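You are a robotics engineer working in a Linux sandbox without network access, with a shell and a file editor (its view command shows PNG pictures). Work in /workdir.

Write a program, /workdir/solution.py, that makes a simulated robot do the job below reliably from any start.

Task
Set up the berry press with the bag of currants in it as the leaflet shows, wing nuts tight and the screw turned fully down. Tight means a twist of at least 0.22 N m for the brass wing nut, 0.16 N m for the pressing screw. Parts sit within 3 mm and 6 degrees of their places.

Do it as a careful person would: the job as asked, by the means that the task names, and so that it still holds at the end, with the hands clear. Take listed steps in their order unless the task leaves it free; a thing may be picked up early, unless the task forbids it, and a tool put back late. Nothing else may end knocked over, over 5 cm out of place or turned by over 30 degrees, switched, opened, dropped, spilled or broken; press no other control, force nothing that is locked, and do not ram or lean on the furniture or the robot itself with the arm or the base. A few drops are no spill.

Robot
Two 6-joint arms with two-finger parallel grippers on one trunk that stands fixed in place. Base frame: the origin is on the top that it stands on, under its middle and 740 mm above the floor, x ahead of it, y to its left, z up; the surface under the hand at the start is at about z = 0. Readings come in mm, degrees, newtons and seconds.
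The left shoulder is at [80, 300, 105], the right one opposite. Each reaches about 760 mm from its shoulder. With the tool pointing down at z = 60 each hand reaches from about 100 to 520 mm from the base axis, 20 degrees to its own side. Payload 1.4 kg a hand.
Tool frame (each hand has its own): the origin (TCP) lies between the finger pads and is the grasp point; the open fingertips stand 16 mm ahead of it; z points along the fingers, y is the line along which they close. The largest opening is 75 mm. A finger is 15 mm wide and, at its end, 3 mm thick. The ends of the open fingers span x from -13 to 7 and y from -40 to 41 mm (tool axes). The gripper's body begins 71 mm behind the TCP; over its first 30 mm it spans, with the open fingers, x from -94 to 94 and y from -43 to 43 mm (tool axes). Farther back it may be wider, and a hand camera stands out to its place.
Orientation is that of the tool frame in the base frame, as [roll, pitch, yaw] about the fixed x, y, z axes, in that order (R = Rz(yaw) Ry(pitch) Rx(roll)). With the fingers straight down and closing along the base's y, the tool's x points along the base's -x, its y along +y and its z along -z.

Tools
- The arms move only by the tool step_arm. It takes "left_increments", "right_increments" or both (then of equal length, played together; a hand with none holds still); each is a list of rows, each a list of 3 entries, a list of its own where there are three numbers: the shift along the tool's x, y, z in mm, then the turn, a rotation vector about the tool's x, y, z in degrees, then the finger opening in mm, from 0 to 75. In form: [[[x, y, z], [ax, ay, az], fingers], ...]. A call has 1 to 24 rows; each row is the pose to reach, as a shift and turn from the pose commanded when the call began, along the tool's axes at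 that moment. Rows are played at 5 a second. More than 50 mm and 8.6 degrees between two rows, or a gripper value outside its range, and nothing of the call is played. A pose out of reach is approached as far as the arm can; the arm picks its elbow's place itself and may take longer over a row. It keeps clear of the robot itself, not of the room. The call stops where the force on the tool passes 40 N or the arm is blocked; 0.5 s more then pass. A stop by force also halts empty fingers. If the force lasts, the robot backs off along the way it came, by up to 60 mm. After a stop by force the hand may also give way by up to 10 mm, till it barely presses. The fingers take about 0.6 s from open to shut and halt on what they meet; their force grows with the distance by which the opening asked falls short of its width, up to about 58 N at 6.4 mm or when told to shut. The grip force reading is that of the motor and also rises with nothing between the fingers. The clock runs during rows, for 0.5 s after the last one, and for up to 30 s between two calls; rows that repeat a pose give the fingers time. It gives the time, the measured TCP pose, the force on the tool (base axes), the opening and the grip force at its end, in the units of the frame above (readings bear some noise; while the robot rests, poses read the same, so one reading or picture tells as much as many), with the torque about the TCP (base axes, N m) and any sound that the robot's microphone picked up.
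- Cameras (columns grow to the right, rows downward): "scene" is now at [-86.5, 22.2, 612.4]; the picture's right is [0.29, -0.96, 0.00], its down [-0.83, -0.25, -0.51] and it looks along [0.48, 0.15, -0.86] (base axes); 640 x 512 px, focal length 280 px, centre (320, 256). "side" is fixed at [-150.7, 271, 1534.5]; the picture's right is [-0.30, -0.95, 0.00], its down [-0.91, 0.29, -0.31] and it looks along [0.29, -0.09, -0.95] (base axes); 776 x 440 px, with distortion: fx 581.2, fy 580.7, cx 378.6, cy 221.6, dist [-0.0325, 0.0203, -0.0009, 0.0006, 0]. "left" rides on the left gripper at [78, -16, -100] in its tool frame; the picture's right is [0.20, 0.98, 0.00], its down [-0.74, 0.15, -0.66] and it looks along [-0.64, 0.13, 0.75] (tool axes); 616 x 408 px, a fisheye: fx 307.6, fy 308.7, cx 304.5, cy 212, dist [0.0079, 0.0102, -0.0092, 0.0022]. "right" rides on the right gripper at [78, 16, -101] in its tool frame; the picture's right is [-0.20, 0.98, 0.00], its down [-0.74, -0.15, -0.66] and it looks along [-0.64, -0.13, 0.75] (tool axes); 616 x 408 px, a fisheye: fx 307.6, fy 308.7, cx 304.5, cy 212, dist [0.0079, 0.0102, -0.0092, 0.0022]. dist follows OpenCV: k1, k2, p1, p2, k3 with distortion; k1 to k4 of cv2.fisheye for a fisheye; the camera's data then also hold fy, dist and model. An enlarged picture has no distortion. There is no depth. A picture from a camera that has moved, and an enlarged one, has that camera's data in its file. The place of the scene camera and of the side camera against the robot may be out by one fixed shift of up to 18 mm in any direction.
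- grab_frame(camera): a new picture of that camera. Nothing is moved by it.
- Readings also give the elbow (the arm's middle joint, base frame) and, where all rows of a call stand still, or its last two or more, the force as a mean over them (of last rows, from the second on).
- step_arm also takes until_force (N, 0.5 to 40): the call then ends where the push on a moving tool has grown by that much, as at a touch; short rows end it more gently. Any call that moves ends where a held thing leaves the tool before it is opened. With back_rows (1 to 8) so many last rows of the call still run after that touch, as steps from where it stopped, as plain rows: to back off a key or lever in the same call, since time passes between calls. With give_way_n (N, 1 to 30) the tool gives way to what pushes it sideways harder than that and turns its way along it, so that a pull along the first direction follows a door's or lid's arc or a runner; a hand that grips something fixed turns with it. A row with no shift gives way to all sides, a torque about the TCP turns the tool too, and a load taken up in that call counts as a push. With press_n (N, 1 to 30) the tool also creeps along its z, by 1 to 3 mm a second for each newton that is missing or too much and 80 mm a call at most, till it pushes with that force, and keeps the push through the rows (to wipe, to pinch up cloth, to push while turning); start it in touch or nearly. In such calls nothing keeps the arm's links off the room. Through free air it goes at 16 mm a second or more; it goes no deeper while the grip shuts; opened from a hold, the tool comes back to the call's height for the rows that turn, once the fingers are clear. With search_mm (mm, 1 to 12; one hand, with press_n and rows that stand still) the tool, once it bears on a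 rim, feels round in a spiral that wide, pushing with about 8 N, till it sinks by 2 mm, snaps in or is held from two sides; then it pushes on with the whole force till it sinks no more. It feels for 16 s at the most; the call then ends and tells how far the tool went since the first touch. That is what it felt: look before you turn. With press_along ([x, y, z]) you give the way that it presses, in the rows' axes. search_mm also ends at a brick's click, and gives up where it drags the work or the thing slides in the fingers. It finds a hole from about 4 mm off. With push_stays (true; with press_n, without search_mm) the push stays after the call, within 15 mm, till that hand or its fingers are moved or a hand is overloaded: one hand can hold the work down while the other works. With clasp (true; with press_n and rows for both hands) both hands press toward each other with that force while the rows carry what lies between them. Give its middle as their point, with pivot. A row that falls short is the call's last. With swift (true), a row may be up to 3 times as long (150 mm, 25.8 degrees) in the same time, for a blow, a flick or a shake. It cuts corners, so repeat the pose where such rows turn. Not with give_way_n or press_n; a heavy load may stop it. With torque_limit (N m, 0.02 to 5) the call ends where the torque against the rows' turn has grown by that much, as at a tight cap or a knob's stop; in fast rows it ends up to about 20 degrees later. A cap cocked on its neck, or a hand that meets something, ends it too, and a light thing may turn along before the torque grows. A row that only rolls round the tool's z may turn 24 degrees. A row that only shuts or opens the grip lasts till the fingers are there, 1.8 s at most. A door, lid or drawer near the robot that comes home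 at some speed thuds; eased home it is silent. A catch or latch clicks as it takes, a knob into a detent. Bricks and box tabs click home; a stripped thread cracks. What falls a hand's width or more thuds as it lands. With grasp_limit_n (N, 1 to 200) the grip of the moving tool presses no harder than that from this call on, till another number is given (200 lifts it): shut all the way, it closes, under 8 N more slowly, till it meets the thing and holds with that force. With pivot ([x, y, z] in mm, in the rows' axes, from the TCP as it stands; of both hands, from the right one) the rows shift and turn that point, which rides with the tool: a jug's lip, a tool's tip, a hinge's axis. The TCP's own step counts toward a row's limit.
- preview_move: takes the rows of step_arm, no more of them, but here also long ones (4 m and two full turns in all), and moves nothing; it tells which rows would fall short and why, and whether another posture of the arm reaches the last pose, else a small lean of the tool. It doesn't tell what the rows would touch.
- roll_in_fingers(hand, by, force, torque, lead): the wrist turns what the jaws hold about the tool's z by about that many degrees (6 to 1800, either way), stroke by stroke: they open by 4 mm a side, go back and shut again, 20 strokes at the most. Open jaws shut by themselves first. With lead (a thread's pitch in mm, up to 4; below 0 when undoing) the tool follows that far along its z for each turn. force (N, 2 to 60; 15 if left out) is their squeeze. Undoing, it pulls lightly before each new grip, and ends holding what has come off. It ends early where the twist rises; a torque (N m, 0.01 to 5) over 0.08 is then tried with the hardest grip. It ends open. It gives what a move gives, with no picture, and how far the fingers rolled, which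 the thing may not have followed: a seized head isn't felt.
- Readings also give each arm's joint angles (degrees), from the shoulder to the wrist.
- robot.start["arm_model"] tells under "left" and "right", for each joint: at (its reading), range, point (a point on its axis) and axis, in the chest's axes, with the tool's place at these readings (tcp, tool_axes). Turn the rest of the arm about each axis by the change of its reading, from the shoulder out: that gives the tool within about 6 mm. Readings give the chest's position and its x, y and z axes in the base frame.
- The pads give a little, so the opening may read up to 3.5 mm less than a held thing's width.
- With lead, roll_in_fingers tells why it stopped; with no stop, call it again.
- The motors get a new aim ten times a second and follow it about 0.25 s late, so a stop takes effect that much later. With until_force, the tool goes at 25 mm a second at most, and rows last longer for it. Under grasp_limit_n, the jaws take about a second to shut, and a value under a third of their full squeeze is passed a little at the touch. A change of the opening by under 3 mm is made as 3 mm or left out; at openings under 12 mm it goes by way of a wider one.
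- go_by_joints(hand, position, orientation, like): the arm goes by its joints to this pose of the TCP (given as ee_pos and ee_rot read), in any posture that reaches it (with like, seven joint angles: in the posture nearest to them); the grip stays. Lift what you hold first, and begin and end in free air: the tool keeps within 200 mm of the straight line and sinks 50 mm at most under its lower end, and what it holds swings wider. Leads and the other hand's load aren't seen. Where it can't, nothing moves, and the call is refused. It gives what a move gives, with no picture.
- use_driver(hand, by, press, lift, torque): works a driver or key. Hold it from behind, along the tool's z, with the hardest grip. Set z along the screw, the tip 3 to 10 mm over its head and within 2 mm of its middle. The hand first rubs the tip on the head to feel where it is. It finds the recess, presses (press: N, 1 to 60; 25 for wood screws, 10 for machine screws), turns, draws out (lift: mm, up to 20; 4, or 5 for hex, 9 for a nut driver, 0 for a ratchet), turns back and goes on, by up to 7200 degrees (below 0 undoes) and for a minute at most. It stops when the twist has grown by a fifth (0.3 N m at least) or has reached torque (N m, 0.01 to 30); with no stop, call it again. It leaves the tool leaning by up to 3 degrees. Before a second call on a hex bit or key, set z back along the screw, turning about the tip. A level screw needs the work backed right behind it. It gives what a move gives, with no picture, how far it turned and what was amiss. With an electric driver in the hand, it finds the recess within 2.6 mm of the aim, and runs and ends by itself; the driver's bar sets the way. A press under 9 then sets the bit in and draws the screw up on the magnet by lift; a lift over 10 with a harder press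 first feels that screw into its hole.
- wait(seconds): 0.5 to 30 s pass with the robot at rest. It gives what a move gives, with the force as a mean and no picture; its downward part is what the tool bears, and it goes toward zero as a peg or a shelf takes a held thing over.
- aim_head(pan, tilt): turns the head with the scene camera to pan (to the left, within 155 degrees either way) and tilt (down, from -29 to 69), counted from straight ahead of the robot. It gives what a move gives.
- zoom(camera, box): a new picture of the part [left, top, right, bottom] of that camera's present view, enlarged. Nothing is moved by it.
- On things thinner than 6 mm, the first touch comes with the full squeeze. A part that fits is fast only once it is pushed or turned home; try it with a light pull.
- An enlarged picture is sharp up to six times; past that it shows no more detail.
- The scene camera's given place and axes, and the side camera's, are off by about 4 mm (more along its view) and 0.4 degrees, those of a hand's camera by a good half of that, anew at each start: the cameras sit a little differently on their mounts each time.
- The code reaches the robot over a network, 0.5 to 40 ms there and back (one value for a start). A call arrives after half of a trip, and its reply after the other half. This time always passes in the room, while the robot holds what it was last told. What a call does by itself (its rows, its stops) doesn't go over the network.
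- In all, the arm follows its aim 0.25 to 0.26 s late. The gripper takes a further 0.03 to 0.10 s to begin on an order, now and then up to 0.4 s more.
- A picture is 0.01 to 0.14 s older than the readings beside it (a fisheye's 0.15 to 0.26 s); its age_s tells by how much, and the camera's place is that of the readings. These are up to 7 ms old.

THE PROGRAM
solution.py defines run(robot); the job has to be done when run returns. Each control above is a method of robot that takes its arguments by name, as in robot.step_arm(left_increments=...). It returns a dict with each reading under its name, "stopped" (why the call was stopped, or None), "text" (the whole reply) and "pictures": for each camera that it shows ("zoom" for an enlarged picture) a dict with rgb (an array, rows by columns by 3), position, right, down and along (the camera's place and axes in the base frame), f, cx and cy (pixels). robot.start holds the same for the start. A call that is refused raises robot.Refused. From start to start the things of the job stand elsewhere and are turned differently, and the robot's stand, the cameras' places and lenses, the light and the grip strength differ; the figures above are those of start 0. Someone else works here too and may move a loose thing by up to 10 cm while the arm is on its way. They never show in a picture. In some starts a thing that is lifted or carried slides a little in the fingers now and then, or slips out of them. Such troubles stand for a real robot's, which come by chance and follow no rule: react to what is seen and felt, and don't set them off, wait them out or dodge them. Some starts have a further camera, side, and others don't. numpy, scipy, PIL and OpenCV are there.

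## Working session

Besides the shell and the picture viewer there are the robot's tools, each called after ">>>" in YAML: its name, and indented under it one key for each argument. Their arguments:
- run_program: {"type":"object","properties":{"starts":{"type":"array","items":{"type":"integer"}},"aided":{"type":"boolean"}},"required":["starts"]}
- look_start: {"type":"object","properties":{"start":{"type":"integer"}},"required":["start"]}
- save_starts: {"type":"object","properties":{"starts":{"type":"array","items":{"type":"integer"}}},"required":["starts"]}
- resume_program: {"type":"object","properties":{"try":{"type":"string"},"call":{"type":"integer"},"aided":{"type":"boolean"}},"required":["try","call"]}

Start 0 reads:
time: 0.0
left_ee_pos: [398.9, 296.9, 123.8]
left_ee_rot: [-179.7, 0.2, -179.9]
left_ft_force: [-0.7, -0.2, 0.2]
left_moment: [-0.01, 0.0, 0.03]
left_finger_gap: 75.1
left_grasp_force: 0.0
left_joint angles: [0.3, 24.7, 0.0, 74.7, 80.4, 89.7, 0.4]
left_elbow: [190.0, 299.0, 345.0]
right_ee_pos: [398.8, -297.4, 131.2]
right_ee_rot: [179.7, 0.2, 179.7]
right_ft_force: [-0.2, 0.3, -0.6]
right_moment: [0.01, -0.04, 0.0]
right_finger_gap: 75.1
right_grasp_force: 0.0
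right_joint angles: [0.2, 24.9, 0.0, 72.7, 82.2, 89.7, 0.5]
right_elbow: [191.1, -299.2, 345.2]
chest position: [0.2, -0.0, 105.0]
chest axes: [[1.0, 0.0, 0.0], [0.0, 1.0, 0.0], [0.0, 0.0, 1.0]]
head pan, tilt: [16.8, 59.7]
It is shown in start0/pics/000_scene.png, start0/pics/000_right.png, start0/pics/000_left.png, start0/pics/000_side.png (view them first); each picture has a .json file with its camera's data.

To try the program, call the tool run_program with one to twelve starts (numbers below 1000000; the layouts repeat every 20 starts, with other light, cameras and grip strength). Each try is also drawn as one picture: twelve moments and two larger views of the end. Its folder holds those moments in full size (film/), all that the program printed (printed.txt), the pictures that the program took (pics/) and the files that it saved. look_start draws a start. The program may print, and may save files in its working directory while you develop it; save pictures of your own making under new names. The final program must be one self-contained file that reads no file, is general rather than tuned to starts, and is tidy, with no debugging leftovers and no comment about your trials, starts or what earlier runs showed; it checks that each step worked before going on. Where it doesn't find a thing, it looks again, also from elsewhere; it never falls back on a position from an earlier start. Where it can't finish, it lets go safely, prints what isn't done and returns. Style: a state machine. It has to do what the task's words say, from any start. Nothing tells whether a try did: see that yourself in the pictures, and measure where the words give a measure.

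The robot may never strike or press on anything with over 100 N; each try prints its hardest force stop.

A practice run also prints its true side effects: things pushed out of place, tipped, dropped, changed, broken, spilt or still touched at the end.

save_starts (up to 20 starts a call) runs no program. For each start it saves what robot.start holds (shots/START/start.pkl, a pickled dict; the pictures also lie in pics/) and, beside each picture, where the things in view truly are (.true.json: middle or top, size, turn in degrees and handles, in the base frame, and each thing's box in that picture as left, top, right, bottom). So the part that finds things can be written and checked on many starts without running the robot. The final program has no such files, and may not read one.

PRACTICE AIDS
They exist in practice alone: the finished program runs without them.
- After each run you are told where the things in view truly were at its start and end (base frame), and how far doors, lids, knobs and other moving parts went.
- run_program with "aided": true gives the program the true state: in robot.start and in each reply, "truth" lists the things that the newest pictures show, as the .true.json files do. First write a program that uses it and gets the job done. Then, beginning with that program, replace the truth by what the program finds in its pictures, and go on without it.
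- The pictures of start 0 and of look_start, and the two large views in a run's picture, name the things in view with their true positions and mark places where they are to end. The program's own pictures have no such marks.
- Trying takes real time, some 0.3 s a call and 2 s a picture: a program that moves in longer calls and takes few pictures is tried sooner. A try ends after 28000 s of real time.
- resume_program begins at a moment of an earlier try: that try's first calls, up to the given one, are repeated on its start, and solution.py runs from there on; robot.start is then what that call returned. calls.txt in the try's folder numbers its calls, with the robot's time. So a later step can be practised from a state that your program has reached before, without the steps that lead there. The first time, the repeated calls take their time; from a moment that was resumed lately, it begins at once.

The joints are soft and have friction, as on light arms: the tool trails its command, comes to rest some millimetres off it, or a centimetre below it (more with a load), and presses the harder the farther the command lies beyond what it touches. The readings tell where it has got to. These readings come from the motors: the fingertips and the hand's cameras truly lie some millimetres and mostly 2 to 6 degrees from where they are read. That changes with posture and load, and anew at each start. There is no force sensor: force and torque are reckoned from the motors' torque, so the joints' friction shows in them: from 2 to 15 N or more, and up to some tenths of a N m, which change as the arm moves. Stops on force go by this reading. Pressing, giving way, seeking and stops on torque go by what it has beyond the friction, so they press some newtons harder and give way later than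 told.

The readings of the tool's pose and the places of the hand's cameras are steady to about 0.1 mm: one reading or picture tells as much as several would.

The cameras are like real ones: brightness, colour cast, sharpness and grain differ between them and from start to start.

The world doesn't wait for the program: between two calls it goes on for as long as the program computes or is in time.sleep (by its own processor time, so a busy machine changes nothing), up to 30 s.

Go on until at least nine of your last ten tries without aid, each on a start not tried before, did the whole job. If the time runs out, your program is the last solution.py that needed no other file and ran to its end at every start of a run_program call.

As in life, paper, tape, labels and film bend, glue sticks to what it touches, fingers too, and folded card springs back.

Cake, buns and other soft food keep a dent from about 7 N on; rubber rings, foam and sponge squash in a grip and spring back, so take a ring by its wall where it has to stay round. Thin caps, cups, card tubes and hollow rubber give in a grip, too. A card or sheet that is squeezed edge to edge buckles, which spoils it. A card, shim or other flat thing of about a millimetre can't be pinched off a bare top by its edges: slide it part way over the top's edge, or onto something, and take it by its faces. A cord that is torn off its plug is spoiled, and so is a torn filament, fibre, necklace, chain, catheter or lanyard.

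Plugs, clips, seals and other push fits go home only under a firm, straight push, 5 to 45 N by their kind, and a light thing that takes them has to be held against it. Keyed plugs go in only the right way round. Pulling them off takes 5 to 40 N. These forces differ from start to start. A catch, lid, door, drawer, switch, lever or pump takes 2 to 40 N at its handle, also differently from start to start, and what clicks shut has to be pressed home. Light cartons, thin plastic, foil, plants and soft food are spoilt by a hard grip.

```bash
cd /workdir; ls -laR . | head -50; cat start0/pics/*.json; nproc; free -g; python3 -c "import cv2, scipy, numpy; print(cv2.__version__, scipy.__version__, numpy.__version__)"
```

```text
.:
total 16
drwxr-xr-x  4 agent agent 4096 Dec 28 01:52 .
drwxr-xr-x 22 root  root  4096 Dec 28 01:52 ..
drwxr-xr-x  2 agent agent 4096 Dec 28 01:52 pics
drwxr-xr-x  3 agent agent 4096 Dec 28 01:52 start0

./pics:
total 8
drwxr-xr-x 2 agent agent 4096 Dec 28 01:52 .
drwxr-xr-x 4 agent agent 4096 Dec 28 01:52 ..

./start0:
total 12
drwxr-xr-x 3 agent agent 4096 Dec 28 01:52 .
drwxr-xr-x 4 agent agent 4096 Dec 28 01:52 ..
drwxr-xr-x 2 agent agent 4096 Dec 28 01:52 pics

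./start0/pics:
total 1768
drwxr-xr-x 2 agent agent   4096 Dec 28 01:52 .
drwxr-xr-x 3 agent agent   4096 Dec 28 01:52 ..
-rw-r--r-- 1 agent agent    272 Jan  1  1970 000_left.json
-rw-r--r-- 1 agent agent 362516 Jan  1  1970 000_left.png
-rw-r--r-- 1 agent agent    271 Jan  1  1970 000_right.json
-rw-r--r-- 1 agent agent 311328 Jan  1  1970 000_right.png
-rw-r--r-- 1 agent agent    193 Jan  1  1970 000_scene.json
-rw-r--r-- 1 agent agent 545218 Jan  1  1970 000_scene.png
-rw-r--r-- 1 agent agent    277 Jan  1  1970 000_side.json
-rw-r--r-- 1 agent agent 555453 Jan  1  1970 000_side.png
{"position": [320.5, 281.0, 224.1], "right": [-0.2054, 0.9787, -0.0054], "down": [0.7343, 0.1578, 0.6601], "along": [0.6469, 0.1316, -0.7511], "f": 307.6, "cx": 304.5, "cy": 212.0, "fy": 308.7, "dist": [0.0079, 0.0102, -0.0092, 0.0022], "model": "fisheye", "age_s": 0.196}{"position": [319.6, -280.4, 231.5], "right": [0.207, 0.9783, 0.0069], "down": [0.7349, -0.1601, 0.659], "along": [0.6458, -0.1314, -0.7522], "f": 307.6, "cx": 304.5, "cy": 212.0, "fy": 308.7, "dist": [0.0079, 0.0102, -0.0092, 0.0022], "model": "fisheye", "age_s": 0.257}{"position": [-86.5, 22.2, 612.4], "right": [0.2894, -0.9572, 0.0], "down": [-0.8261, -0.2497, -0.5052], "along": [0.4836, 0.1462, -0.863], "f": 280.2, "cx": 320.0, "cy": 256.0, "age_s": 0.121}{"position": [-150.7, 271.0, 1534.5], "right": [-0.3021, -0.9533, 0.0], "down": [-0.9077, 0.2876, -0.3055], "along": [0.2913, -0.0923, -0.9522], "f": 581.2, "cx": 378.6, "cy": 221.6, "fy": 580.7, "dist": [-0.0325, 0.0203, -0.0009, 0.0006, 0], "model": "radial", "age_s": 0.112}2
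               total        used        free      shared  buff/cache   available
Mem:               3           0           3           0           0           3
Swap:              0           0           0
4.12.0 1.16.1 2.3.5
```

View /workdir/start0/pics/000_scene.png

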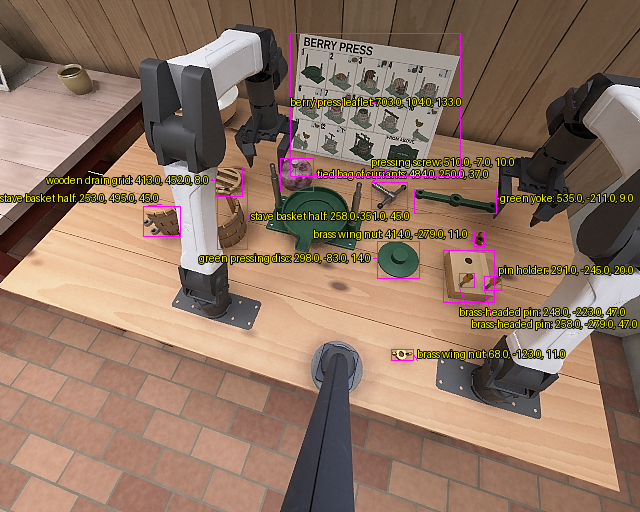

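View /workdir/start0/pics/000_right.png

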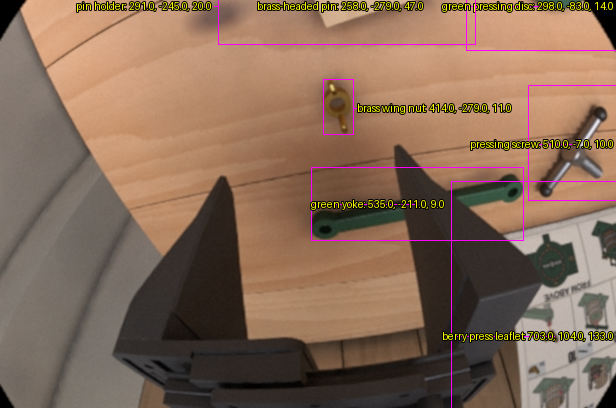

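View /workdir/start0/pics/000_left.png

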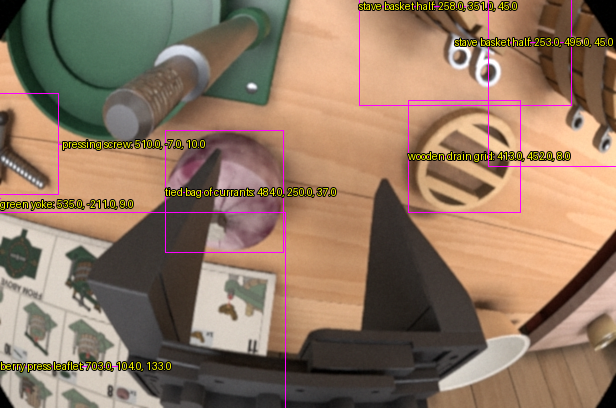

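View /workdir/start0/pics/000_side.png

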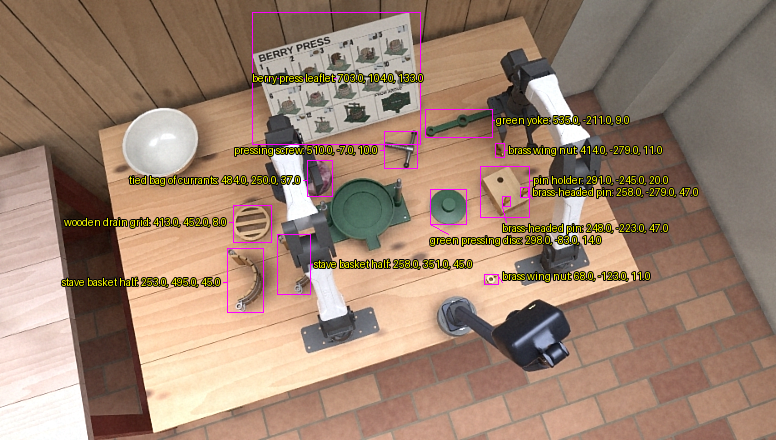

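>>> save_starts:
  starts: [0,1,2,3,4,5,6,7,8,9,10,11,12,13,14,15,16,17,18,19]

```text
shots/0: start.pkl, pics/000_scene.true.json, pics/000_right.true.json, pics/000_left.true.json, pics/000_side.true.json
shots/1: start.pkl, pics/000_scene.true.json, pics/000_right.true.json, pics/000_left.true.json, pics/000_side.true.json
shots/2: start.pkl, pics/000_scene.true.json, pics/000_right.true.json, pics/000_left.true.json, pics/000_side.true.json
shots/3: start.pkl, pics/000_scene.true.json, pics/000_right.true.json, pics/000_left.true.json, pics/000_side.true.json
shots/4: start.pkl, pics/000_scene.true.json, pics/000_right.true.json, pics/000_left.true.json, pics/000_side.true.json
shots/5: start.pkl, pics/000_scene.true.json, pics/000_right.true.json, pics/000_left.true.json, pics/000_side.true.json
shots/6: start.pkl, pics/000_scene.true.json, pics/000_right.true.json, pics/000_left.true.json, pics/000_side.true.json
shots/7: start.pkl, pics/000_scene.true.json, pics/000_right.true.json, pics/000_left.true.json, pics/000_side.true.json
shots/8: start.pkl, pics/000_scene.true.json, pics/000_right.true.json, pics/000_left.true.json, pics/000_side.true.json
shots/9: start.pkl, pics/000_scene.true.json, pics/000_right.true.json, pics/000_left.true.json, pics/000_side.true.json
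shots/10: start.pkl, pics/000_scene.true.json, pics/000_right.true.json, pics/000_left.true.json, pics/000_side.true.json
shots/11: start.pkl, pics/000_scene.true.json, pics/000_right.true.json, pics/000_left.true.json, pics/000_side.true.json
shots/12: start.pkl, pics/000_scene.true.json, pics/000_right.true.json, pics/000_left.true.json, pics/000_side.true.json
shots/13: start.pkl, pics/000_scene.true.json, pics/000_right.true.json, pics/000_left.true.json, pics/000_side.true.json
shots/14: start.pkl, pics/000_scene.true.json, pics/000_right.true.json, pics/000_left.true.json, pics/000_side.true.json
shots/15: start.pkl, pics/000_scene.true.json, pics/000_right.true.json, pics/000_left.true.json, pics/000_side.true.json
shots/16: start.pkl, pics/000_scene.true.json, pics/000_right.true.json, pics/000_left.true.json, pics/000_side.true.json
shots/17: start.pkl, pics/000_scene.true.json, pics/000_right.true.json, pics/000_left.true.json, pics/000_side.true.json
shots/18: start.pkl, pics/000_scene.true.json, pics/000_right.true.json, pics/000_left.true.json, pics/000_side.true.json
shots/19: start.pkl, pics/000_scene.true.json, pics/000_right.true.json, pics/000_left.true.json, pics/000_side.true.json
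```

```bash
cd /workdir; cat > solution.py <<'EOF'
import numpy as np, pickle
from PIL import Image
def run(robot):
    s = robot.start
    for k,v in s.items():
        if k!='pictures': print(k, repr(v))
    def z(name, cam, box):
        r = robot.zoom(camera=cam, box=box)
        p = r['pictures']['zoom']
        print(name, {k:v for k,v in p.items() if k!='rgb'}, p['rgb'].shape, r.get('time'))
        print(r['text'])
    z('leaf','scene',[285,25,465,170])
    z('leaf1','scene',[290,40,380,112])
    z('leaf2','scene',[370,45,460,117])
    z('leaf3','scene',[290,95,380,167])
    z('leaf4','scene',[365,95,455,167])
    z('base','scene',[260,155,380,260])
    z('pins','scene',[425,220,525,310])
    z('yoke','scene',[365,160,505,240])
    z('halves','scene',[135,160,255,260])
    z('base','side',[300,150,430,260])
    z('halves','side',[210,195,330,320])
EOF
```

```text
(no output)
```

>>> run_program:
  starts: [0]
  aided: true

```text
start 0: the program ran to its end; ended at 0 s after 11 calls; force stops 0; side effects: none; picture: runs/002_start0/film.png
truly, at the start (base frame, mm): wooden drain grid middle [413.0, 452.0, 8.0], turned -98.0 degrees; stave basket half middle [258.0, 351.0, 45.0], turned 93.0 degrees; stave basket half middle [253.0, 495.0, 45.0], turned 85.0 degrees; brass-headed pin middle [248.0, -223.0, 47.0], turned -80.0 degrees; brass-headed pin middle [258.0, -279.0, 47.0], turned -80.0 degrees; tied bag of currants middle [484.0, 250.0, 37.0], turned 4.0 degrees; green pressing disc middle [298.0, -83.0, 14.0], turned 94.0 degrees; green yoke middle [535.0, -211.0, 9.0], turned -88.0 degrees; brass wing nut middle [68.0, -123.0, 11.0], turned 105.0 degrees; brass wing nut middle [414.0, -279.0, 11.0], turned 6.0 degrees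; pressing screw middle [510.0, -7.0, 10.0], turned -31.0 degrees; pin holder middle [291.0, -245.0, 20.0], turned -80.0 degrees; berry press leaflet middle [703.0, 104.0, 133.0], turned -90.0 degrees
truly, at the end (base frame, mm): wooden drain grid middle [413.0, 452.0, 8.0], turned -98.0 degrees; stave basket half middle [258.0, 351.0, 45.0], turned 93.0 degrees; stave basket half middle [253.0, 495.0, 45.0], turned 85.0 degrees; brass-headed pin middle [248.0, -223.0, 47.0], turned -80.0 degrees; brass-headed pin middle [258.0, -279.0, 47.0], turned -80.0 degrees; tied bag of currants middle [484.0, 250.0, 37.0], turned 4.0 degrees; green pressing disc middle [298.0, -83.0, 14.0], turned 94.0 degrees; green yoke middle [535.0, -211.0, 9.0], turned -88.0 degrees; brass wing nut middle [68.0, -123.0, 11.0], turned 105.0 degrees; brass wing nut middle [414.0, -279.0, 11.0], turned 6.0 degrees; pressing screw middle [510.0, -7.0, 10.0], turned -31.0 degrees; pin holder middle [291.0, -245.0, 20.0], turned -80.0 degrees; berry press leaflet middle [703.0, 104.0, 133.0], turned -90.0 degrees
05} (512, 640, 3) None
7.11 times; it has an f, cx and cy of its own
leaf3 {'position': array([-86.5,  22.2, 612.4]), 'right': array([ 0.2894, -0.9572,  0.    ]), 'down': array([-0.8261, -0.2497, -0.5052]), 'along': array([ 0.4836,  0.1462, -0.863 ]), 'f': 1992.6, 'cx': 213.3, 'cy': 1144.9, 'age_s': 0.102} (512, 640, 3) None
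7.11 times; it has an f, cx and cy of its own
leaf4 {'position': array([-86.5,  22.2, 612.4]), 'right': array([ 0.2894, -0.9572,  0.    ]), 'down': array([-0.8261, -0.2497, -0.5052]), 'along': array([ 0.4836,  0.1462, -0.863 ]), 'f': 1992.6, 'cx': -320.0, 'cy': 1144.9, 'age_s': 0.119} (512, 640, 3) None
7.11 times; it has an f, cx and cy of its own
base {'position': array([-86.5,  22.2, 612.4]), 'right': array([ 0.2894, -0.9572,  0.    ]), 'down': array([-0.8261, -0.2497, -0.5052]), 'along': array([ 0.4836,  0.1462, -0.863 ]), 'f': 1366.4, 'cx': 320.0, 'cy': 492.5, 'age_s': 0.125} (512, 640, 3) None
4.88 times; it has an f, cx and cy of its own
pins {'position': array([-86.5,  22.2, 612.4]), 'right': array([ 0.2894, -0.9572,  0.    ]), 'down': array([-0.8261, -0.2497, -0.5052]), 'along': array([ 0.4836,  0.1462, -0.863 ]), 'f': 1594.1, 'cx': -561.8, 'cy': 204.8, 'age_s': 0.099} (512, 640, 3) None
5.69 times; it has an f, cx and cy of its own
yoke {'position': array([-86.5,  22.2, 612.4]), 'right': array([ 0.2894, -0.9572,  0.    ]), 'down': array([-0.8261, -0.2497, -0.5052]), 'along': array([ 0.4836,  0.1462, -0.863 ]), 'f': 1281.0, 'cx': -205.7, 'cy': 512.0, 'age_s': 0.116} (512, 640, 3) None
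4.57 times; it has an f, cx and cy of its own
halves {'position': array([-86.5,  22.2, 612.4]), 'right': array([ 0.2894, -0.9572,  0.    ]), 'down': array([-0.8261, -0.2497, -0.5052]), 'along': array([ 0.4836,  0.1462, -0.863 ]), 'f': 1434.7, 'cx': 960.0, 'cy': 491.5, 'age_s': 0.112} (512, 640, 3) None
5.12 times; it has an f, cx and cy of its own
base {'position': array([-150.7,  271. , 1534.5]), 'right': array([-0.3021, -0.9533,  0.    ]), 'down': array([-0.9077,  0.2876, -0.3055]), 'along': array([ 0.2913, -0.0923, -0.9522]), 'f': 2334.0, 'cx': 442.7, 'cy': 287.8, 'age_s': 0.11} (443, 776, 3) None
4.02 times; it has an f, cx and cy of its own
halves {'position': array([-150.7,  271. , 1534.5]), 'right': array([-0.3021, -0.9533,  0.    ]), 'down': array([-0.9077,  0.2876, -0.3055]), 'along': array([ 0.2913, -0.0923, -0.9522]), 'f': 2048.2, 'cx': 772.0, 'cy': 93.9, 'age_s': 0.126} (443, 776, 3) None
3.52 times; it has an f, cx and cy of its own
```

```bash
cd /workdir; ls -R runs | head -60; head -c 7000 runs/002_start0/printed.txt; cat shots/0/pics/000_side.true.json
```

```text
runs:
002_start0

runs/002_start0:
calls.txt
film
film.png
pics
printed.txt
solution.py

runs/002_start0/film:
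00_0s.png
01_0s.png
02_0s.png
03_0s.png
04_0s.png
05_0s.png
06_0s.png
07_0s.png
08_0s.png
09_0s.png
10_0s.png
11_0s.png

runs/002_start0/pics:
000_left.json
000_left.png
000_right.json
000_right.png
000_scene.json
000_scene.png
000_side.json
000_side.png
001_zoom.json
001_zoom.png
002_zoom.json
002_zoom.png
003_zoom.json
003_zoom.png
004_zoom.json
004_zoom.png
005_zoom.json
005_zoom.png
006_zoom.json
006_zoom.png
007_zoom.json
007_zoom.png
008_zoom.json
008_zoom.png
009_zoom.json
009_zoom.png
010_zoom.json
010_zoom.png
011_zoom.json
011_zoom.png
stopped None
text 'time: 0.0\nleft_ee_pos: [398.9, 296.9, 123.8]\nleft_ee_rot: [-179.7, 0.2, -179.9]\nleft_ft_force: [-0.7, -0.2, 0.2]\nleft_moment: [-0.01, 0.0, 0.03]\nleft_finger_gap: 75.1\nleft_grasp_force: 0.0\nleft_joint angles: [0.3, 24.7, 0.0, 74.7, 80.4, 89.7, 0.4]\nleft_elbow: [190.0, 299.0, 345.0]\nright_ee_pos: [398.8, -297.4, 131.2]\nright_ee_rot: [179.7, 0.2, 179.7]\nright_ft_force: [-0.2, 0.3, -0.6]\nright_moment: [0.01, -0.04, 0.0]\nright_finger_gap: 75.1\nright_grasp_force: 0.0\nright_joint angles: [0.2, 24.9, 0.0, 72.7, 82.2, 89.7, 0.5]\nright_elbow: [191.1, -299.2, 345.2]\nchest position: [0.2, -0.0, 105.0]\nchest axes: [[1.0, 0.0, 0.0], [0.0, 1.0, 0.0], [0.0, 0.0, 1.0]]\nhead pan, tilt: [16.8, 59.7]'
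time 0.0
left_ee_pos [398.9, 296.9, 123.8]
left_ee_rot [-179.7, 0.2, -179.9]
left_ft_force [-0.7, -0.2, 0.2]
left_moment [-0.01, 0.0, 0.03]
left_finger_gap 75.1
left_grasp_force 0.0
left_joint angles [0.3, 24.7, 0.0, 74.7, 80.4, 89.7, 0.4]
left_elbow [190.0, 299.0, 345.0]
right_ee_pos [398.8, -297.4, 131.2]
right_ee_rot [179.7, 0.2, 179.7]
right_ft_force [-0.2, 0.3, -0.6]
right_moment [0.01, -0.04, 0.0]
right_finger_gap 75.1
right_grasp_force 0.0
right_joint angles [0.2, 24.9, 0.0, 72.7, 82.2, 89.7, 0.5]
right_elbow [191.1, -299.2, 345.2]
chest position [0.2, -0.0, 105.0]
chest axes [[1.0, 0.0, 0.0], [0.0, 1.0, 0.0], [0.0, 0.0, 1.0]]
head pan, tilt [16.8, 59.7]
truth [{'name': 'wooden drain grid', 'centre': [413.0, 452.0, 8.0], 'size': [103.0, 100.0, 16.0], 'yaw': -98.0, 'tilt': 0, 'foot_top_z': [0.0, 16.0]}, {'name': 'stave basket half', 'centre': [258.0, 351.0, 45.0], 'size': [68.0, 158.0, 90.0], 'yaw': 93.0, 'tilt': 0, 'foot_top_z': [0.0, 90.0]}, {'name': 'stave basket half', 'centre': [253.0, 495.0, 45.0], 'size': [68.0, 158.0, 90.0], 'yaw': 85.0, 'tilt': 0, 'foot_top_z': [0.0, 90.0]}, {'name': 'brass-headed pin', 'centre': [248.0, -223.0, 47.0], 'size': [15.0, 15.0, 82.0], 'yaw': -80.0, 'tilt': 0, 'foot_top_z': [6.0, 88.0]}, {'name': 'brass-headed pin', 'centre': [258.0, -279.0, 47.0], 'size': [15.0, 15.0, 82.0], 'yaw': -80.0, 'tilt': 0, 'foot_top_z': [6.0, 88.0]}, {'name': 'tied bag of currants', 'centre': [484.0, 250.0, 37.0], 'size': [96.0, 94.0, 73.0], 'yaw': 4.0, 'tilt': 0, 'foot_top_z': [0.0, 73.0]}, {'name': 'green pressing disc', 'centre': [298.0, -83.0, 14.0], 'size': [103.0, 103.0, 28.0], 'yaw': 94.0, 'tilt': 0, 'foot_top_z': [0.0, 28.0]}, {'name': 'green yoke', 'centre': [535.0, -211.0, 9.0], 'size': [228.0, 34.0, 18.0], 'yaw': -88.0, 'tilt': 0, 'foot_top_z':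 [0.0, 18.0]}, {'name': 'brass wing nut', 'centre': [68.0, -123.0, 11.0], 'size': [44.0, 21.0, 22.0], 'yaw': 105.0, 'tilt': 0, 'foot_top_z': [0.0, 22.0]}, {'name': 'brass wing nut', 'centre': [414.0, -279.0, 11.0], 'size': [44.0, 21.0, 22.0], 'yaw': 6.0, 'tilt': 0, 'foot_top_z': [0.0, 22.0]}, {'name': 'pressing screw', 'centre': [510.0, -7.0, 10.0], 'size': [121.0, 23.0, 86.0], 'yaw': -31.0, 'tilt': 86, 'foot_top_z': [-5.0, 25.0]}, {'name': 'pin holder', 'centre': [291.0, -245.0, 20.0], 'size': [84.0, 110.0, 40.0], 'yaw': -80.0, 'tilt': 0, 'foot_top_z': [0.0, 40.0]}, {'name': 'berry press leaflet', 'centre': [703.0, 104.0, 133.0], 'size': [420.0, 193.0, 265.0], 'yaw': -90.0, 'tilt': 0, 'foot_top_z': [0.0, 265.0]}]
arm_model {'left': {'at': [0.29, 24.72, 0.0, 74.68, 80.35, 89.68, 0.42], 'range': [[-148.0, 173.0], [-88.0, 118.0], [0.0, 0.0], [2.0, 175.0], [-88.0, 88.0], [2.0, 178.0], [-118.0, 118.0]], 'point': [[60.0, 300.0, -40.9], [80.0, 299.9, 0.0], [80.0, 299.9, 0.0], [190.4, 299.3, 239.9], [441.9, 298.1, 259.0], [481.7, 297.9, 185.2], [442.4, 297.9, 149.7]], 'axis': [[0.0, 0.0, -1.0], [0.005, 1.0, 0.0], [0.0, 0.0, 0.0], [0.005, 1.0, 0.0], [0.005, 1.0, 0.0], [1.0, -0.005, 0.0043], [-0.0043, 0.0057, 1.0]], 'slides': [False, False, False, False, False, False, False], 'tcp': [398.9, 297.0, 18.6], 'tool_axes': [[-1.0, -0.0024, -0.0043], [-0.0024, 1.0, -0.0057], [0.0043, -0.0057, -1.0]]}, 'right': {'at': [0.22, 24.87, 0.0, 72.73, 82.21, 89.73, 0.51], 'range': [[-148.0, 173.0], [-88.0, 118.0], [0.0, 0.0], [2.0, 175.0], [-88.0, 88.0], [2.0, 178.0], [-118.0, 118.0]], 'point': [[60.0, -300.0, -40.9], [80.0, -299.9, 0.0], [80.0, -299.9, 0.0], [191.0, -299.5, 239.5], [441.8, -298.5, 266.6], [481.6, -298.4, 192.7], [442.2, -298.3, 157.3]], 'axis': [[0.0, 0.0, 1.0], [-0.0039, 1.0,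 0.0], [0.0, 0.0, 0.0], [-0.0039, 1.0, 0.0], [-0.0039, 1.0, 0.0], [-1.0, -0.0039, -0.0032], [0.0032, 0.0047, -1.0]], 'slides': [False, False, False, False, False, False, False], 'tcp': [398.6, -297.5, 26.1], 'tool_axes': [[-1.0, 0.0049, -0.0032], [0.0049, 1.0, 0.0047], [0.0032, 0.0047, -1.0]]}}
leaf {'position': array([-86.5,  22.2, 612.4]), 'right': array([ 0.2894, -0.9572,  0.    ]), 'down': array([-0.8261, -0.2497, -0.5052]), 'along': array([ 0.4836,  0.1462, -0.863 ]), 'f': 989.4, 'cx': 125.8, 'cy': 815.7, 'age_s': 0.115} (512, 640, 3) None
3.53 times; it has an f, cx and cy of its own
leaf1 {'position': array([-86.5,  22.2, 612.4]), 'right': array([ 0.2894, -0.9572,  0.    ]), 'down': array([-0.8261, -0.2497, -0.5052]), 'along': array([ 0.4836,  0.1462, -0.863 ]), 'f': 1992.6, 'cx': 213.3, 'cy': 1536.0, 'age_s': 0.098} (512, 640, 3) None
7.11 times; it has an f, cx and cy of its own
leaf2 {'position': array([-86.5,  22.2, 612.4]), 'right': array([ 0.2894, -0.9572,  0.    ]), 'down': array([-0.8261, -0.2497, -0.5052]), 'along': array([ 0.4836,  0.1462, -0.863 ]), 'f': 1992.6, 'cx': -355.6, 'cy': 1500.4, 'age_s': 0.105} (512, 640, 3) None
7.11 times; it has an f, cx and cy of its own
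leaf3 {'position': array([-86.5,  22.2, 612.4]), 'right': array([ 0.2894, -0.9572,  0.    ]), 'down': array([-0.8261, -0.2497, -0.5052]), 'along': array([ 0.4836,  0.1462, -0.863 ]), 'f': 1992.6, 'cx': 213.3, 'cy': 1144.9, 'age_s': 0.102} (512, 640, 3) None
7.11 times; it has an f, cx and cy of its own
leaf4 {'position': array([-86.5,  22.2, 612.4]), 'right': array([ 0.2894, -0.9572,  0.    ]), 'down': array([-0.8261, -0.2497, -0.5052]), 'along': array([ 0.4836,  0.1462, -0.863 ]), 'f': 1992.6, 'cx': -320.0, 'cy': 1144.9, 'age_s': 0.119} (512, 640, 3) None
7.11 times; it has an f, cx and cy of its own
base {'position': array([-86.5,  22.2, 612.4]), 'right': array([ 0.2894, -0.9572,  0.    ]), 'down': array([-0.8261, -0.2497, -0.5052]), 'along': array([ 0.4836,  0.1462, -0.863 ]), 'f': 1366.4, 'cx': 320.0, 'cy': 492.5, 'age_s': 0.125} (512, 640, 3) None
4.88 times; it has an f, cx and cy of its own
pins {'position': array([-86.5,  22.2, 612.4]), 'right': array([ 0.2894, -0.9572,  0.    ]), 'down': array([-0.8261, -0.2497, -0.5052]), 'along': array([ 0.4836,  0.1462, -0.863 ]), 'f': 1594.1, 'cx': -561.8, 'cy': 204.8, 'age_s': 0.099} (512, 640, 3) None
5.69 times; it has an f, cx and cy of its own
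yoke {'position': array([-86.5,  22.2, 612.4]), 'right': array([ 0.2894, -0.9572,  0.    ]), 'down': array([-0.8261, -0.2497, -0.5052]), 'along': array([ 0.4836,  0.1462, -0.863 ]), 'f': 1281.0, 'cx': -205.7, 'cy': 512.0, 'age_s': 0.116} (512, 64{"time_s": 0.0, "things": [{"name": "wooden drain grid", "centre": [413.0, 452.0, 8.0], "size": [103.0, 100.0, 16.0], "yaw": -98.0, "tilt": 0, "foot_top_z": [0.0, 16.0], "box": [233, 205, 271, 242]}, {"name": "stave basket half", "centre": [258.0, 351.0, 45.0], "size": [68.0, 158.0, 90.0], "yaw": 93.0, "tilt": 0, "foot_top_z": [0.0, 90.0], "box": [277, 234, 310, 294]}, {"name": "stave basket half", "centre": [253.0, 495.0, 45.0], "size": [68.0, 158.0, 90.0], "yaw": 85.0, "tilt": 0, "foot_top_z": [0.0, 90.0], "box": [227, 248, 263, 312]}, {"name": "brass-headed pin", "centre": [248.0, -223.0, 47.0], "size": [15.0, 15.0, 82.0], "yaw": -80.0, "tilt": 0, "foot_top_z": [6.0, 88.0], "box": [502, 196, 510, 206]}, {"name": "brass-headed pin", "centre": [258.0, -279.0, 47.0], "size": [15.0, 15.0, 82.0], "yaw": -80.0, "tilt": 0, "foot_top_z": [6.0, 88.0], "box": [520, 187, 528, 197]}, {"name": "tied bag of currants", "centre": [484.0, 250.0, 37.0], "size": [96.0, 94.0, 73.0], "yaw": 4.0, "tilt": 0, "foot_top_z": [0.0, 73.0], "box": [307, 160, 332, 196]}, {"name": "green pressing disc", "centre": [298.0, -83.0, 14.0], "size": [103.0, 103.0, 28.0], "yaw": 94.0, "tilt": 0, "foot_top_z": [0.0, 28.0], "box": [430, 189, 466, 224]}, {"name": "green yoke", "centre": [535.0, -211.0, 9.0], "size": [228.0, 34.0, 18.0], "yaw": -88.0, "tilt": 0, "foot_top_z": [0.0, 18.0], "box": [425, 109, 492, 137]}, {"name": "brass wing nut", "centre": [68.0, -123.0, 11.0], "size": [44.0, 21.0, 22.0], "yaw": 105.0, "tilt": 0, "foot_top_z": [0.0, 22.0], "box": [484, 274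, 498, 284]}, {"name": "brass wing nut", "centre": [414.0, -279.0, 11.0], "size": [44.0, 21.0, 22.0], "yaw": 6.0, "tilt": 0, "foot_top_z": [0.0, 22.0], "box": [495, 143, 504, 157]}, {"name": "pressing screw", "centre": [510.0, -7.0, 10.0], "size": [121.0, 23.0, 86.0], "yaw": -31.0, "tilt": 86, "foot_top_z": [-5.0, 25.0], "box": [384, 131, 417, 168]}, {"name": "pin holder", "centre": [291.0, -245.0, 20.0], "size": [84.0, 110.0, 40.0], "yaw": -80.0, "tilt": 0, "foot_top_z": [0.0, 40.0], "box": [480, 166, 529, 217]}, {"name": "berry press leaflet", "centre": [703.0, 104.0, 133.0], "size": [420.0, 193.0, 265.0], "yaw": -90.0, "tilt": 0, "foot_top_z": [0.0, 265.0], "box": [252, 12, 420, 144]}]}
```

View /workdir/runs/002_start0/pics/001_zoom.png

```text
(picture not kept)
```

View /workdir/runs/002_start0/pics/002_zoom.png

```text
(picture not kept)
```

View /workdir/runs/002_start0/pics/003_zoom.png

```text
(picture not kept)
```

View /workdir/runs/002_start0/pics/004_zoom.png

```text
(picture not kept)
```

View /workdir/runs/002_start0/pics/005_zoom.png

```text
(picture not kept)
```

View /workdir/runs/002_start0/pics/006_zoom.png

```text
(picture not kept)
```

View /workdir/runs/002_start0/film.png

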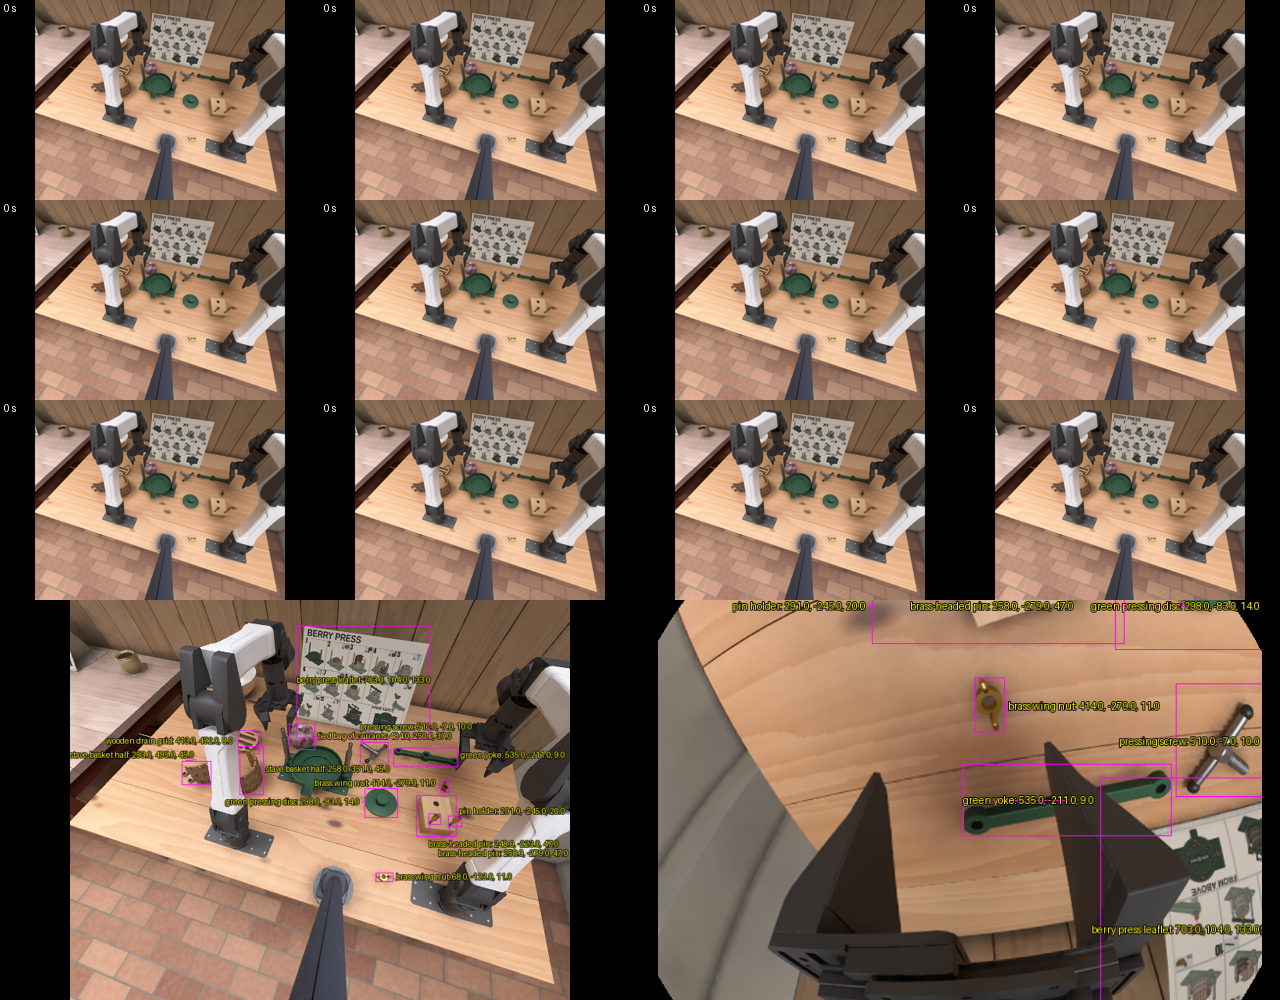

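```bash
cd /workdir; python3 -c "
from PIL import Image
ims=[Image.open(f'runs/002_start0/pics/{i:03d}_zoom.png').resize((640,512)) if i<10 else Image.open(f'runs/002_start0/pics/{i:03d}_zoom.png') for i in (7,8,9,11)]
W=Image.new('RGB',(1416,1024))
for k,im in enumerate(ims): W.paste(im,((k%2)*640,(k//2)*512))
W.save('m.png')
import pickle,json,glob
for s in range(20):
    d=pickle.load(open(f'shots/{s}/start.pkl','rb'))
    th={}
    for f in glob.glob(f'shots/{s}/pics/*.true.json'):
        for t in json.load(open(f))['things']:
            th[(t['name'],tuple(t['centre']))]=t
    print('---',s,list(d['pictures']),d['head pan, tilt'],d['chest position'],d['left_ee_pos'],d['right_ee_pos'], d['pictures']['scene']['position'], d['pictures']['scene']['f'])
    print('; '.join(f\"{k[0].split()[-1]} {int(t['centre'][0])},{int(t['centre'][1])},{int(t['centre'][2])} y{int(t['yaw'])}\"+(f' t{t[\"tilt\"]}' if t['tilt'] else '') for k,t in sorted(th.items())))
"
python3 -c "
from PIL import Image
for n in range(2):
  W=Image.new('RGB',(4*480,3*384))
  for k in range(10):
    im=Image.open(f'/workdir/shots/{n*10+k}/pics/000_scene.png').crop((80,0,560,384))
    W.paste(im,((k%4)*480,(k//4)*384))
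  W.save(f'/workdir/m{n}.png')
"
```

```text
--- 0 ['scene', 'right', 'left', 'side'] [16.8, 59.7] [0.2, -0.0, 105.0] [398.9, 296.9, 123.8] [398.8, -297.4, 131.2] [-86.5  22.2 612.4] 280.2
leaflet 703,104,133 y-90; nut 68,-123,11 y105; nut 414,-279,11 y6; pin 248,-223,47 y-80; pin 258,-279,47 y-80; disc 298,-83,14 y94; yoke 535,-211,9 y-88; holder 291,-245,20 y-80; screw 510,-7,10 y-31 t86; half 253,495,45 y85; half 258,351,45 y93; currants 484,250,37 y4; grid 413,452,8 y-98
--- 1 ['scene', 'right', 'left', 'side'] [-12.8, 61.3] [0.0, -0.0, 105.0] [398.3, 297.7, 125.3] [398.6, -297.7, 130.9] [-87.5 -16.6 610.2] 326.6
leaflet 627,-193,133 y-92; nut 144,-160,11 y-130; nut 184,-67,11 y-86; pin 223,-505,47 y-54; pin 256,-550,47 y-54; disc 216,-331,14 y-101; yoke 412,-374,9 y-76; basin 640,380,43 y-90; holder 270,-505,20 y-54; screw 208,-235,11 y177 t85; half 144,147,45 y106; half 402,134,45 y-75; currants 443,-2,37 y99; grid 420,304,8 y31
--- 2 ['scene', 'right', 'left', 'side'] [23.3, 53.7] [-0.1, -0.1, 105.0] [398.9, 297.2, 131.7] [398.4, -297.7, 131.0] [-82.1  33.6 620.8] 310.8
leaflet 716,249,133 y-90; nut 554,-49,11 y-153; nut 558,195,11 y147; pin 233,-134,47 y-97; pin 240,-79,47 y-97; disc 288,42,14 y-19; yoke 418,-200,9 y-99; holder 275,-111,20 y-97; screw 238,-254,10 y8 t86; half 166,630,45 y80; half 243,478,45 y40; currants 518,316,37 y-81; grid 334,645,8 y158
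--- 3 ['scene', 'right', 'left', 'side'] [6.6, 46.5] [0.1, -0.0, 105.0] [398.4, 297.3, 131.5] [400.0, -297.1, 130.8] [-67.3  10.7 632. ] 248.9
leaflet 694,48,133 y-86; nut 207,119,11 y-75; nut 530,-205,11 y-25; pin 192,-333,47 y-81; pin 201,-388,47 y-81; disc 219,-129,14 y-80; yoke 434,-194,9 y-106; basin 690,530,43 y-90; holder 234,-354,20 y-81; screw 308,-379,10 y11 t86; half 264,232,45 y56; half 321,458,45 y-28; currants 499,80,37 y71; grid 427,254,8 y-73
--- 4 ['scene', 'right', 'left', 'side'] [9.7, 51.3] [-0.0, -0.1, 105.1] [399.7, 297.8, 116.5] [396.6, -297.6, 131.0] [-73.4  14.9 624.4] 262.3
leaflet 699,200,133 y-90; nut 474,124,11 y55; nut 504,198,11 y-128; pin 351,-210,47 y-111; pin 371,-158,47 y-111; disc 130,93,14 y-10; yoke 537,-138,9 y97; holder 396,-197,20 y-111; screw 275,-49,10 y-175 t86; half 221,305,45 y9; half 365,442,45 y2; currants 511,346,37 y52; grid 487,546,8 y178
--- 5 ['scene', 'right', 'left', 'side'] [-3.8, 58.2] [0.1, 0.2, 105.2] [396.5, 297.3, 129.7] [399.7, -297.3, 130.6] [-81.4  -5.2 614.3] 284.0
leaflet 707,-33,133 y-89; nut 303,-555,11 y-66; nut 486,-102,11 y-30; pin 209,-451,47 y-94; pin 213,-395,47 y-94; disc 134,-91,14 y-65; yoke 494,-265,9 y95; basin 690,430,43 y-90; holder 249,-426,20 y-94; screw 371,-282,10 y-28 t86; half 261,145,45 y-51; half 307,370,45 y-1; currants 512,154,37 y-143; grid 469,412,8 y-70
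--- 6 ['scene', 'right', 'left', 'side'] [18.2, 57.9] [0.0, 0.2, 105.0] [183.5, 528.3, 121.5] [398.6, -297.5, 130.9] [-84.7  24.7 614.7] 284.3
nut 277,-42,11 y43; nut 343,-11,11 y35; pin 170,-179,47 y-102; pin 182,-124,47 y-102; disc 133,114,14 y6; yoke 525,45,9 y-70; holder 214,-160,20 y-102; screw 416,-229,10 y94 t86; half 170,334,45 y-11; half 238,521,45 y-115; currants 482,284,37 y34; grid 417,479,8 y-50
--- 7 ['scene', 'right', 'left', 'side'] [-20.9, 53.4] [-0.2, -0.1, 104.9] [398.6, 297.5, 134.5] [159.4, -539.0, 130.6] [-80.5 -30.4 621.2] 331.8
nut 378,-465,11 y-103; nut 550,-373,11 y-142; pin 263,-666,47 y-99; pin 272,-610,47 y-99; disc 200,-389,14 y31; yoke 497,-670,9 y135; basin 690,230,43 y-90; holder 305,-644,20 y-99; screw 96,-614,10 y-101 t86; half 180,-154,45 y121; half 262,71,45 y80; currants 484,195,37 y-147; grid 501,-200,8 y142
--- 8 ['scene', 'right', 'left', 'side'] [24.4, 59.7] [0.1, -0.0, 104.9] [397.8, 298.9, 132.0] [399.1, -297.4, 131.0] [-90.2  31.7 612.3] 300.7
leaflet 699,250,133 y-90; nut 154,-79,11 y145; nut 441,85,11 y136; pin 262,-173,47 y-118; pin 288,-124,47 y-118; disc 247,53,14 y152; yoke 414,-119,9 y-89; holder 309,-167,20 y-118; screw 548,20,10 y-68 t86; half 135,536,45 y-110; half 186,283,45 y-21; currants 425,478,37 y-101; grid 337,670,8 y-154
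--- 9 ['scene', 'right', 'left', 'side'] [7.3, 58.8] [0.0, -0.1, 104.9] [399.7, 297.9, 114.4] [398.9, -297.1, 131.0] [-82.6   9.9 613.6] 242.2
leaflet 712,80,133 y-90; nut 500,141,11 y-26; nut 541,-163,11 y-135; pin 201,-332,47 y-80; pin 211,-387,47 y-80; disc 176,-42,14 y81; yoke 406,-307,9 y-94; basin 690,530,43 y-90; holder 244,-352,20 y-80; screw 238,-194,10 y-114 t86; half 117,155,45 y127; half 344,494,45 y-95; currants 387,303,37 y179; grid 504,431,8 y3
--- 10 ['scene', 'right', 'left', 'side'] [-1.8, 59.3] [-0.1, 0.1, 105.0] [397.7, 297.3, 131.8] [170.8, -535.3, 130.8] [-82.8  -2.4 612.9] 321.9
leaflet 691,-11,133 y-88; nut 259,-274,11 y-137; nut 323,-516,11 y-129; pin 228,-407,47 y-107; pin 244,-353,47 y-107; disc 158,-104,14 y32; yoke 487,-424,9 y73; basin 690,430,43 y-90; holder 273,-391,20 y-107; screw 300,-399,49 y-107; half 165,72,45 y-33; half 260,353,45 y38; currants 522,116,37 y1; grid 342,195,8 y96
--- 11 ['scene', 'right', 'left', 'side'] [2.5, 58.3] [-0.2, -0.1, 104.9] [399.1, 297.7, 119.0] [213.1, -514.1, 132.1] [-81.4   3.4 614.2] 281.4
leaflet 637,-40,133 y-86; nut 139,-426,11 y-7; nut 289,-468,11 y-131; pin 239,-398,47 y-97; pin 245,-342,47 y-97; disc 297,-232,14 y-120; yoke 459,-333,9 y-97; basin 640,480,43 y-90; holder 280,-375,20 y-97; screw 115,-90,10 y-92 t86; half 140,121,45 y-76; half 263,377,45 y37; currants 441,137,37 y-139; grid 507,290,8 y-93
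--- 12 ['scene', 'right', 'left', 'side'] [3.8, 58.6] [-0.0, 0.1, 105.0] [398.2, 297.3, 135.1] [398.6, -298.0, 131.3] [-82.    5.3 613.7] 306.2
leaflet 717,83,133 y-90; nut 470,-82,11 y-47; nut 498,128,11 y-34; pin 220,-332,47 y-89; pin 221,-388,47 y-89; disc 158,-132,14 y51; yoke 464,-265,9 y-77; basin 690,530,43 y-90; holder 259,-359,20 y-89; screw 446,-389,10 y-34 t86; half 118,131,45 y147; half 226,373,45 y-108; currants 510,253,37 y-54; grid 452,409,8 y139
--- 13 ['scene', 'right', 'left', 'side'] [-5.0, 55.6] [-0.0, -0.1, 104.8] [398.7, 297.3, 131.3] [400.1, -297.6, 130.7] [-77.9  -7.2 618.1] 289.5
leaflet 701,-14,133 y-93; nut 253,-187,11 y-157; nut 448,-268,11 y117; pin 158,-398,47 y-56; pin 190,-445,47 y-56; disc 485,-26,14 y-152; yoke 534,-357,9 y-76; basin 690,430,43 y-90; holder 205,-400,20 y-56; screw 401,-528,10 y-158 t86; half 153,85,45 y-5; half 314,146,45 y-1; currants 439,149,37 y-64; grid 295,347,8 y167
--- 14 ['scene', 'right', 'left', 'side'] [7.6, 58.0] [-0.0, -0.1, 104.9] [399.1, 297.1, 131.6] [397.1, -297.5, 131.2] [-81.6  10.5 614.6] 323.2
leaflet 692,-16,133 y-90; nut 141,-144,11 y-168; nut 523,-53,11 y-64; pin 274,-365,47 y-89; pin 274,-309,47 y-89; disc 184,77,14 y-171; yoke 453,-334,9 y-108; basin 690,530,43 y-90; holder 312,-336,20 y-89; screw 150,-70,10 y176 t86; half 235,239,45 y117; half 238,413,45 y-130; currants 480,263,37 y31; grid 481,469,8 y-56
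--- 15 ['scene', 'right', 'left', 'side'] [-12.8, 63.4] [-0.1, -0.0, 105.0] [398.9, 297.6, 129.7] [399.4, -297.4, 130.6] [-90.5 -15.7 607.4] 268.0
leaflet 699,-176,133 y-88; nut 502,-68,11 y50; nut 545,-388,11 y-114; pin 153,-523,47 y-63; pin 179,-573,47 y-63; disc 276,-376,14 y101; yoke 460,-286,9 y81; basin 690,330,43 y-90; holder 200,-531,20 y-63; screw 490,-479,10 y9 t86; half 134,-136,45 y101; half 262,251,45 y-27; currants 448,89,37 y-101; grid 453,297,8 y-113
--- 16 ['scene', 'right', 'left', 'side'] [-2.0, 60.4] [-0.2, -0.0, 104.9] [398.6, 296.9, 132.8] [397.2, -297.7, 131.8] [-84.4  -2.6 611.4] 287.7
leaflet 704,-39,133 y-92; nut 165,-361,11 y-90; nut 520,-267,11 y73; pin 252,-422,47 y-108; pin 270,-369,47 y-108; disc 185,-113,14 y16; yoke 495,-471,9 y-24; basin 690,430,43 y-90; holder 297,-408,20 y-108; screw 270,-255,10 y174 t86; half 170,106,45 y-127; half 319,269,45 y-61; currants 514,-37,37 y104; grid 496,114,8 y-16
--- 17 ['scene', 'right', 'left', 'side'] [19.7, 62.6] [0.1, 0.0, 104.9] [167.0, 536.8, 132.9] [397.8, -297.4, 131.6] [-91.8  24.4 608.5] 263.7
nut 324,-18,11 y102; nut 335,-314,11 y-104; pin 281,-122,47 y-88; pin 283,-178,47 y-88; disc 144,83,14 y2; yoke 478,45,9 y-121; holder 320,-149,20 y-88; screw 418,-190,10 y106 t86; half 177,573,45 y31; half 257,413,45 y-101; currants 513,381,37 y-86; grid 453,608,8 y-165
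--- 18 ['scene', 'right', 'left', 'side'] [22.1, 62.3] [0.0, 0.0, 104.9] [397.0, 298.4, 133.1] [398.9, -297.6, 131.0] [-92.4  27.5 608.9] 260.9
leaflet 706,221,133 y-87; nut 89,-49,11 y-72; nut 474,275,11 y-149; pin 270,-199,47 y-74; pin 286,-253,47 y-74; disc 134,120,14 y145; yoke 526,-183,9 y17; holder 315,-216,20 y-74; screw 498,-47,10 y104 t86; half 244,563,45 y-158; half 261,304,45 y157; currants 453,422,37 y-72; grid 437,581,8 y-64
--- 19 ['scene', 'right', 'left', 'side'] [-1.6, 57.3] [-0.1, 0.1, 105.2] [400.0, 297.2, 113.0] [398.6, -297.3, 131.0] [-80.   -2.3 615.6] 315.1
leaflet 704,-66,133 y-90; nut 223,-253,11 y-149; nut 555,-18,11 y43; pin 296,-389,47 y-103; pin 309,-334,47 y-103; disc 151,-83,14 y81; yoke 441,-364,9 y-87; basin 690,430,43 y-90; holder 340,-370,20 y-103; screw 511,-159,10 y-36 t86; half 148,74,45 y178; half 325,136,45 y58; currants 501,163,37 y-133; grid 351,345,8 y18
```

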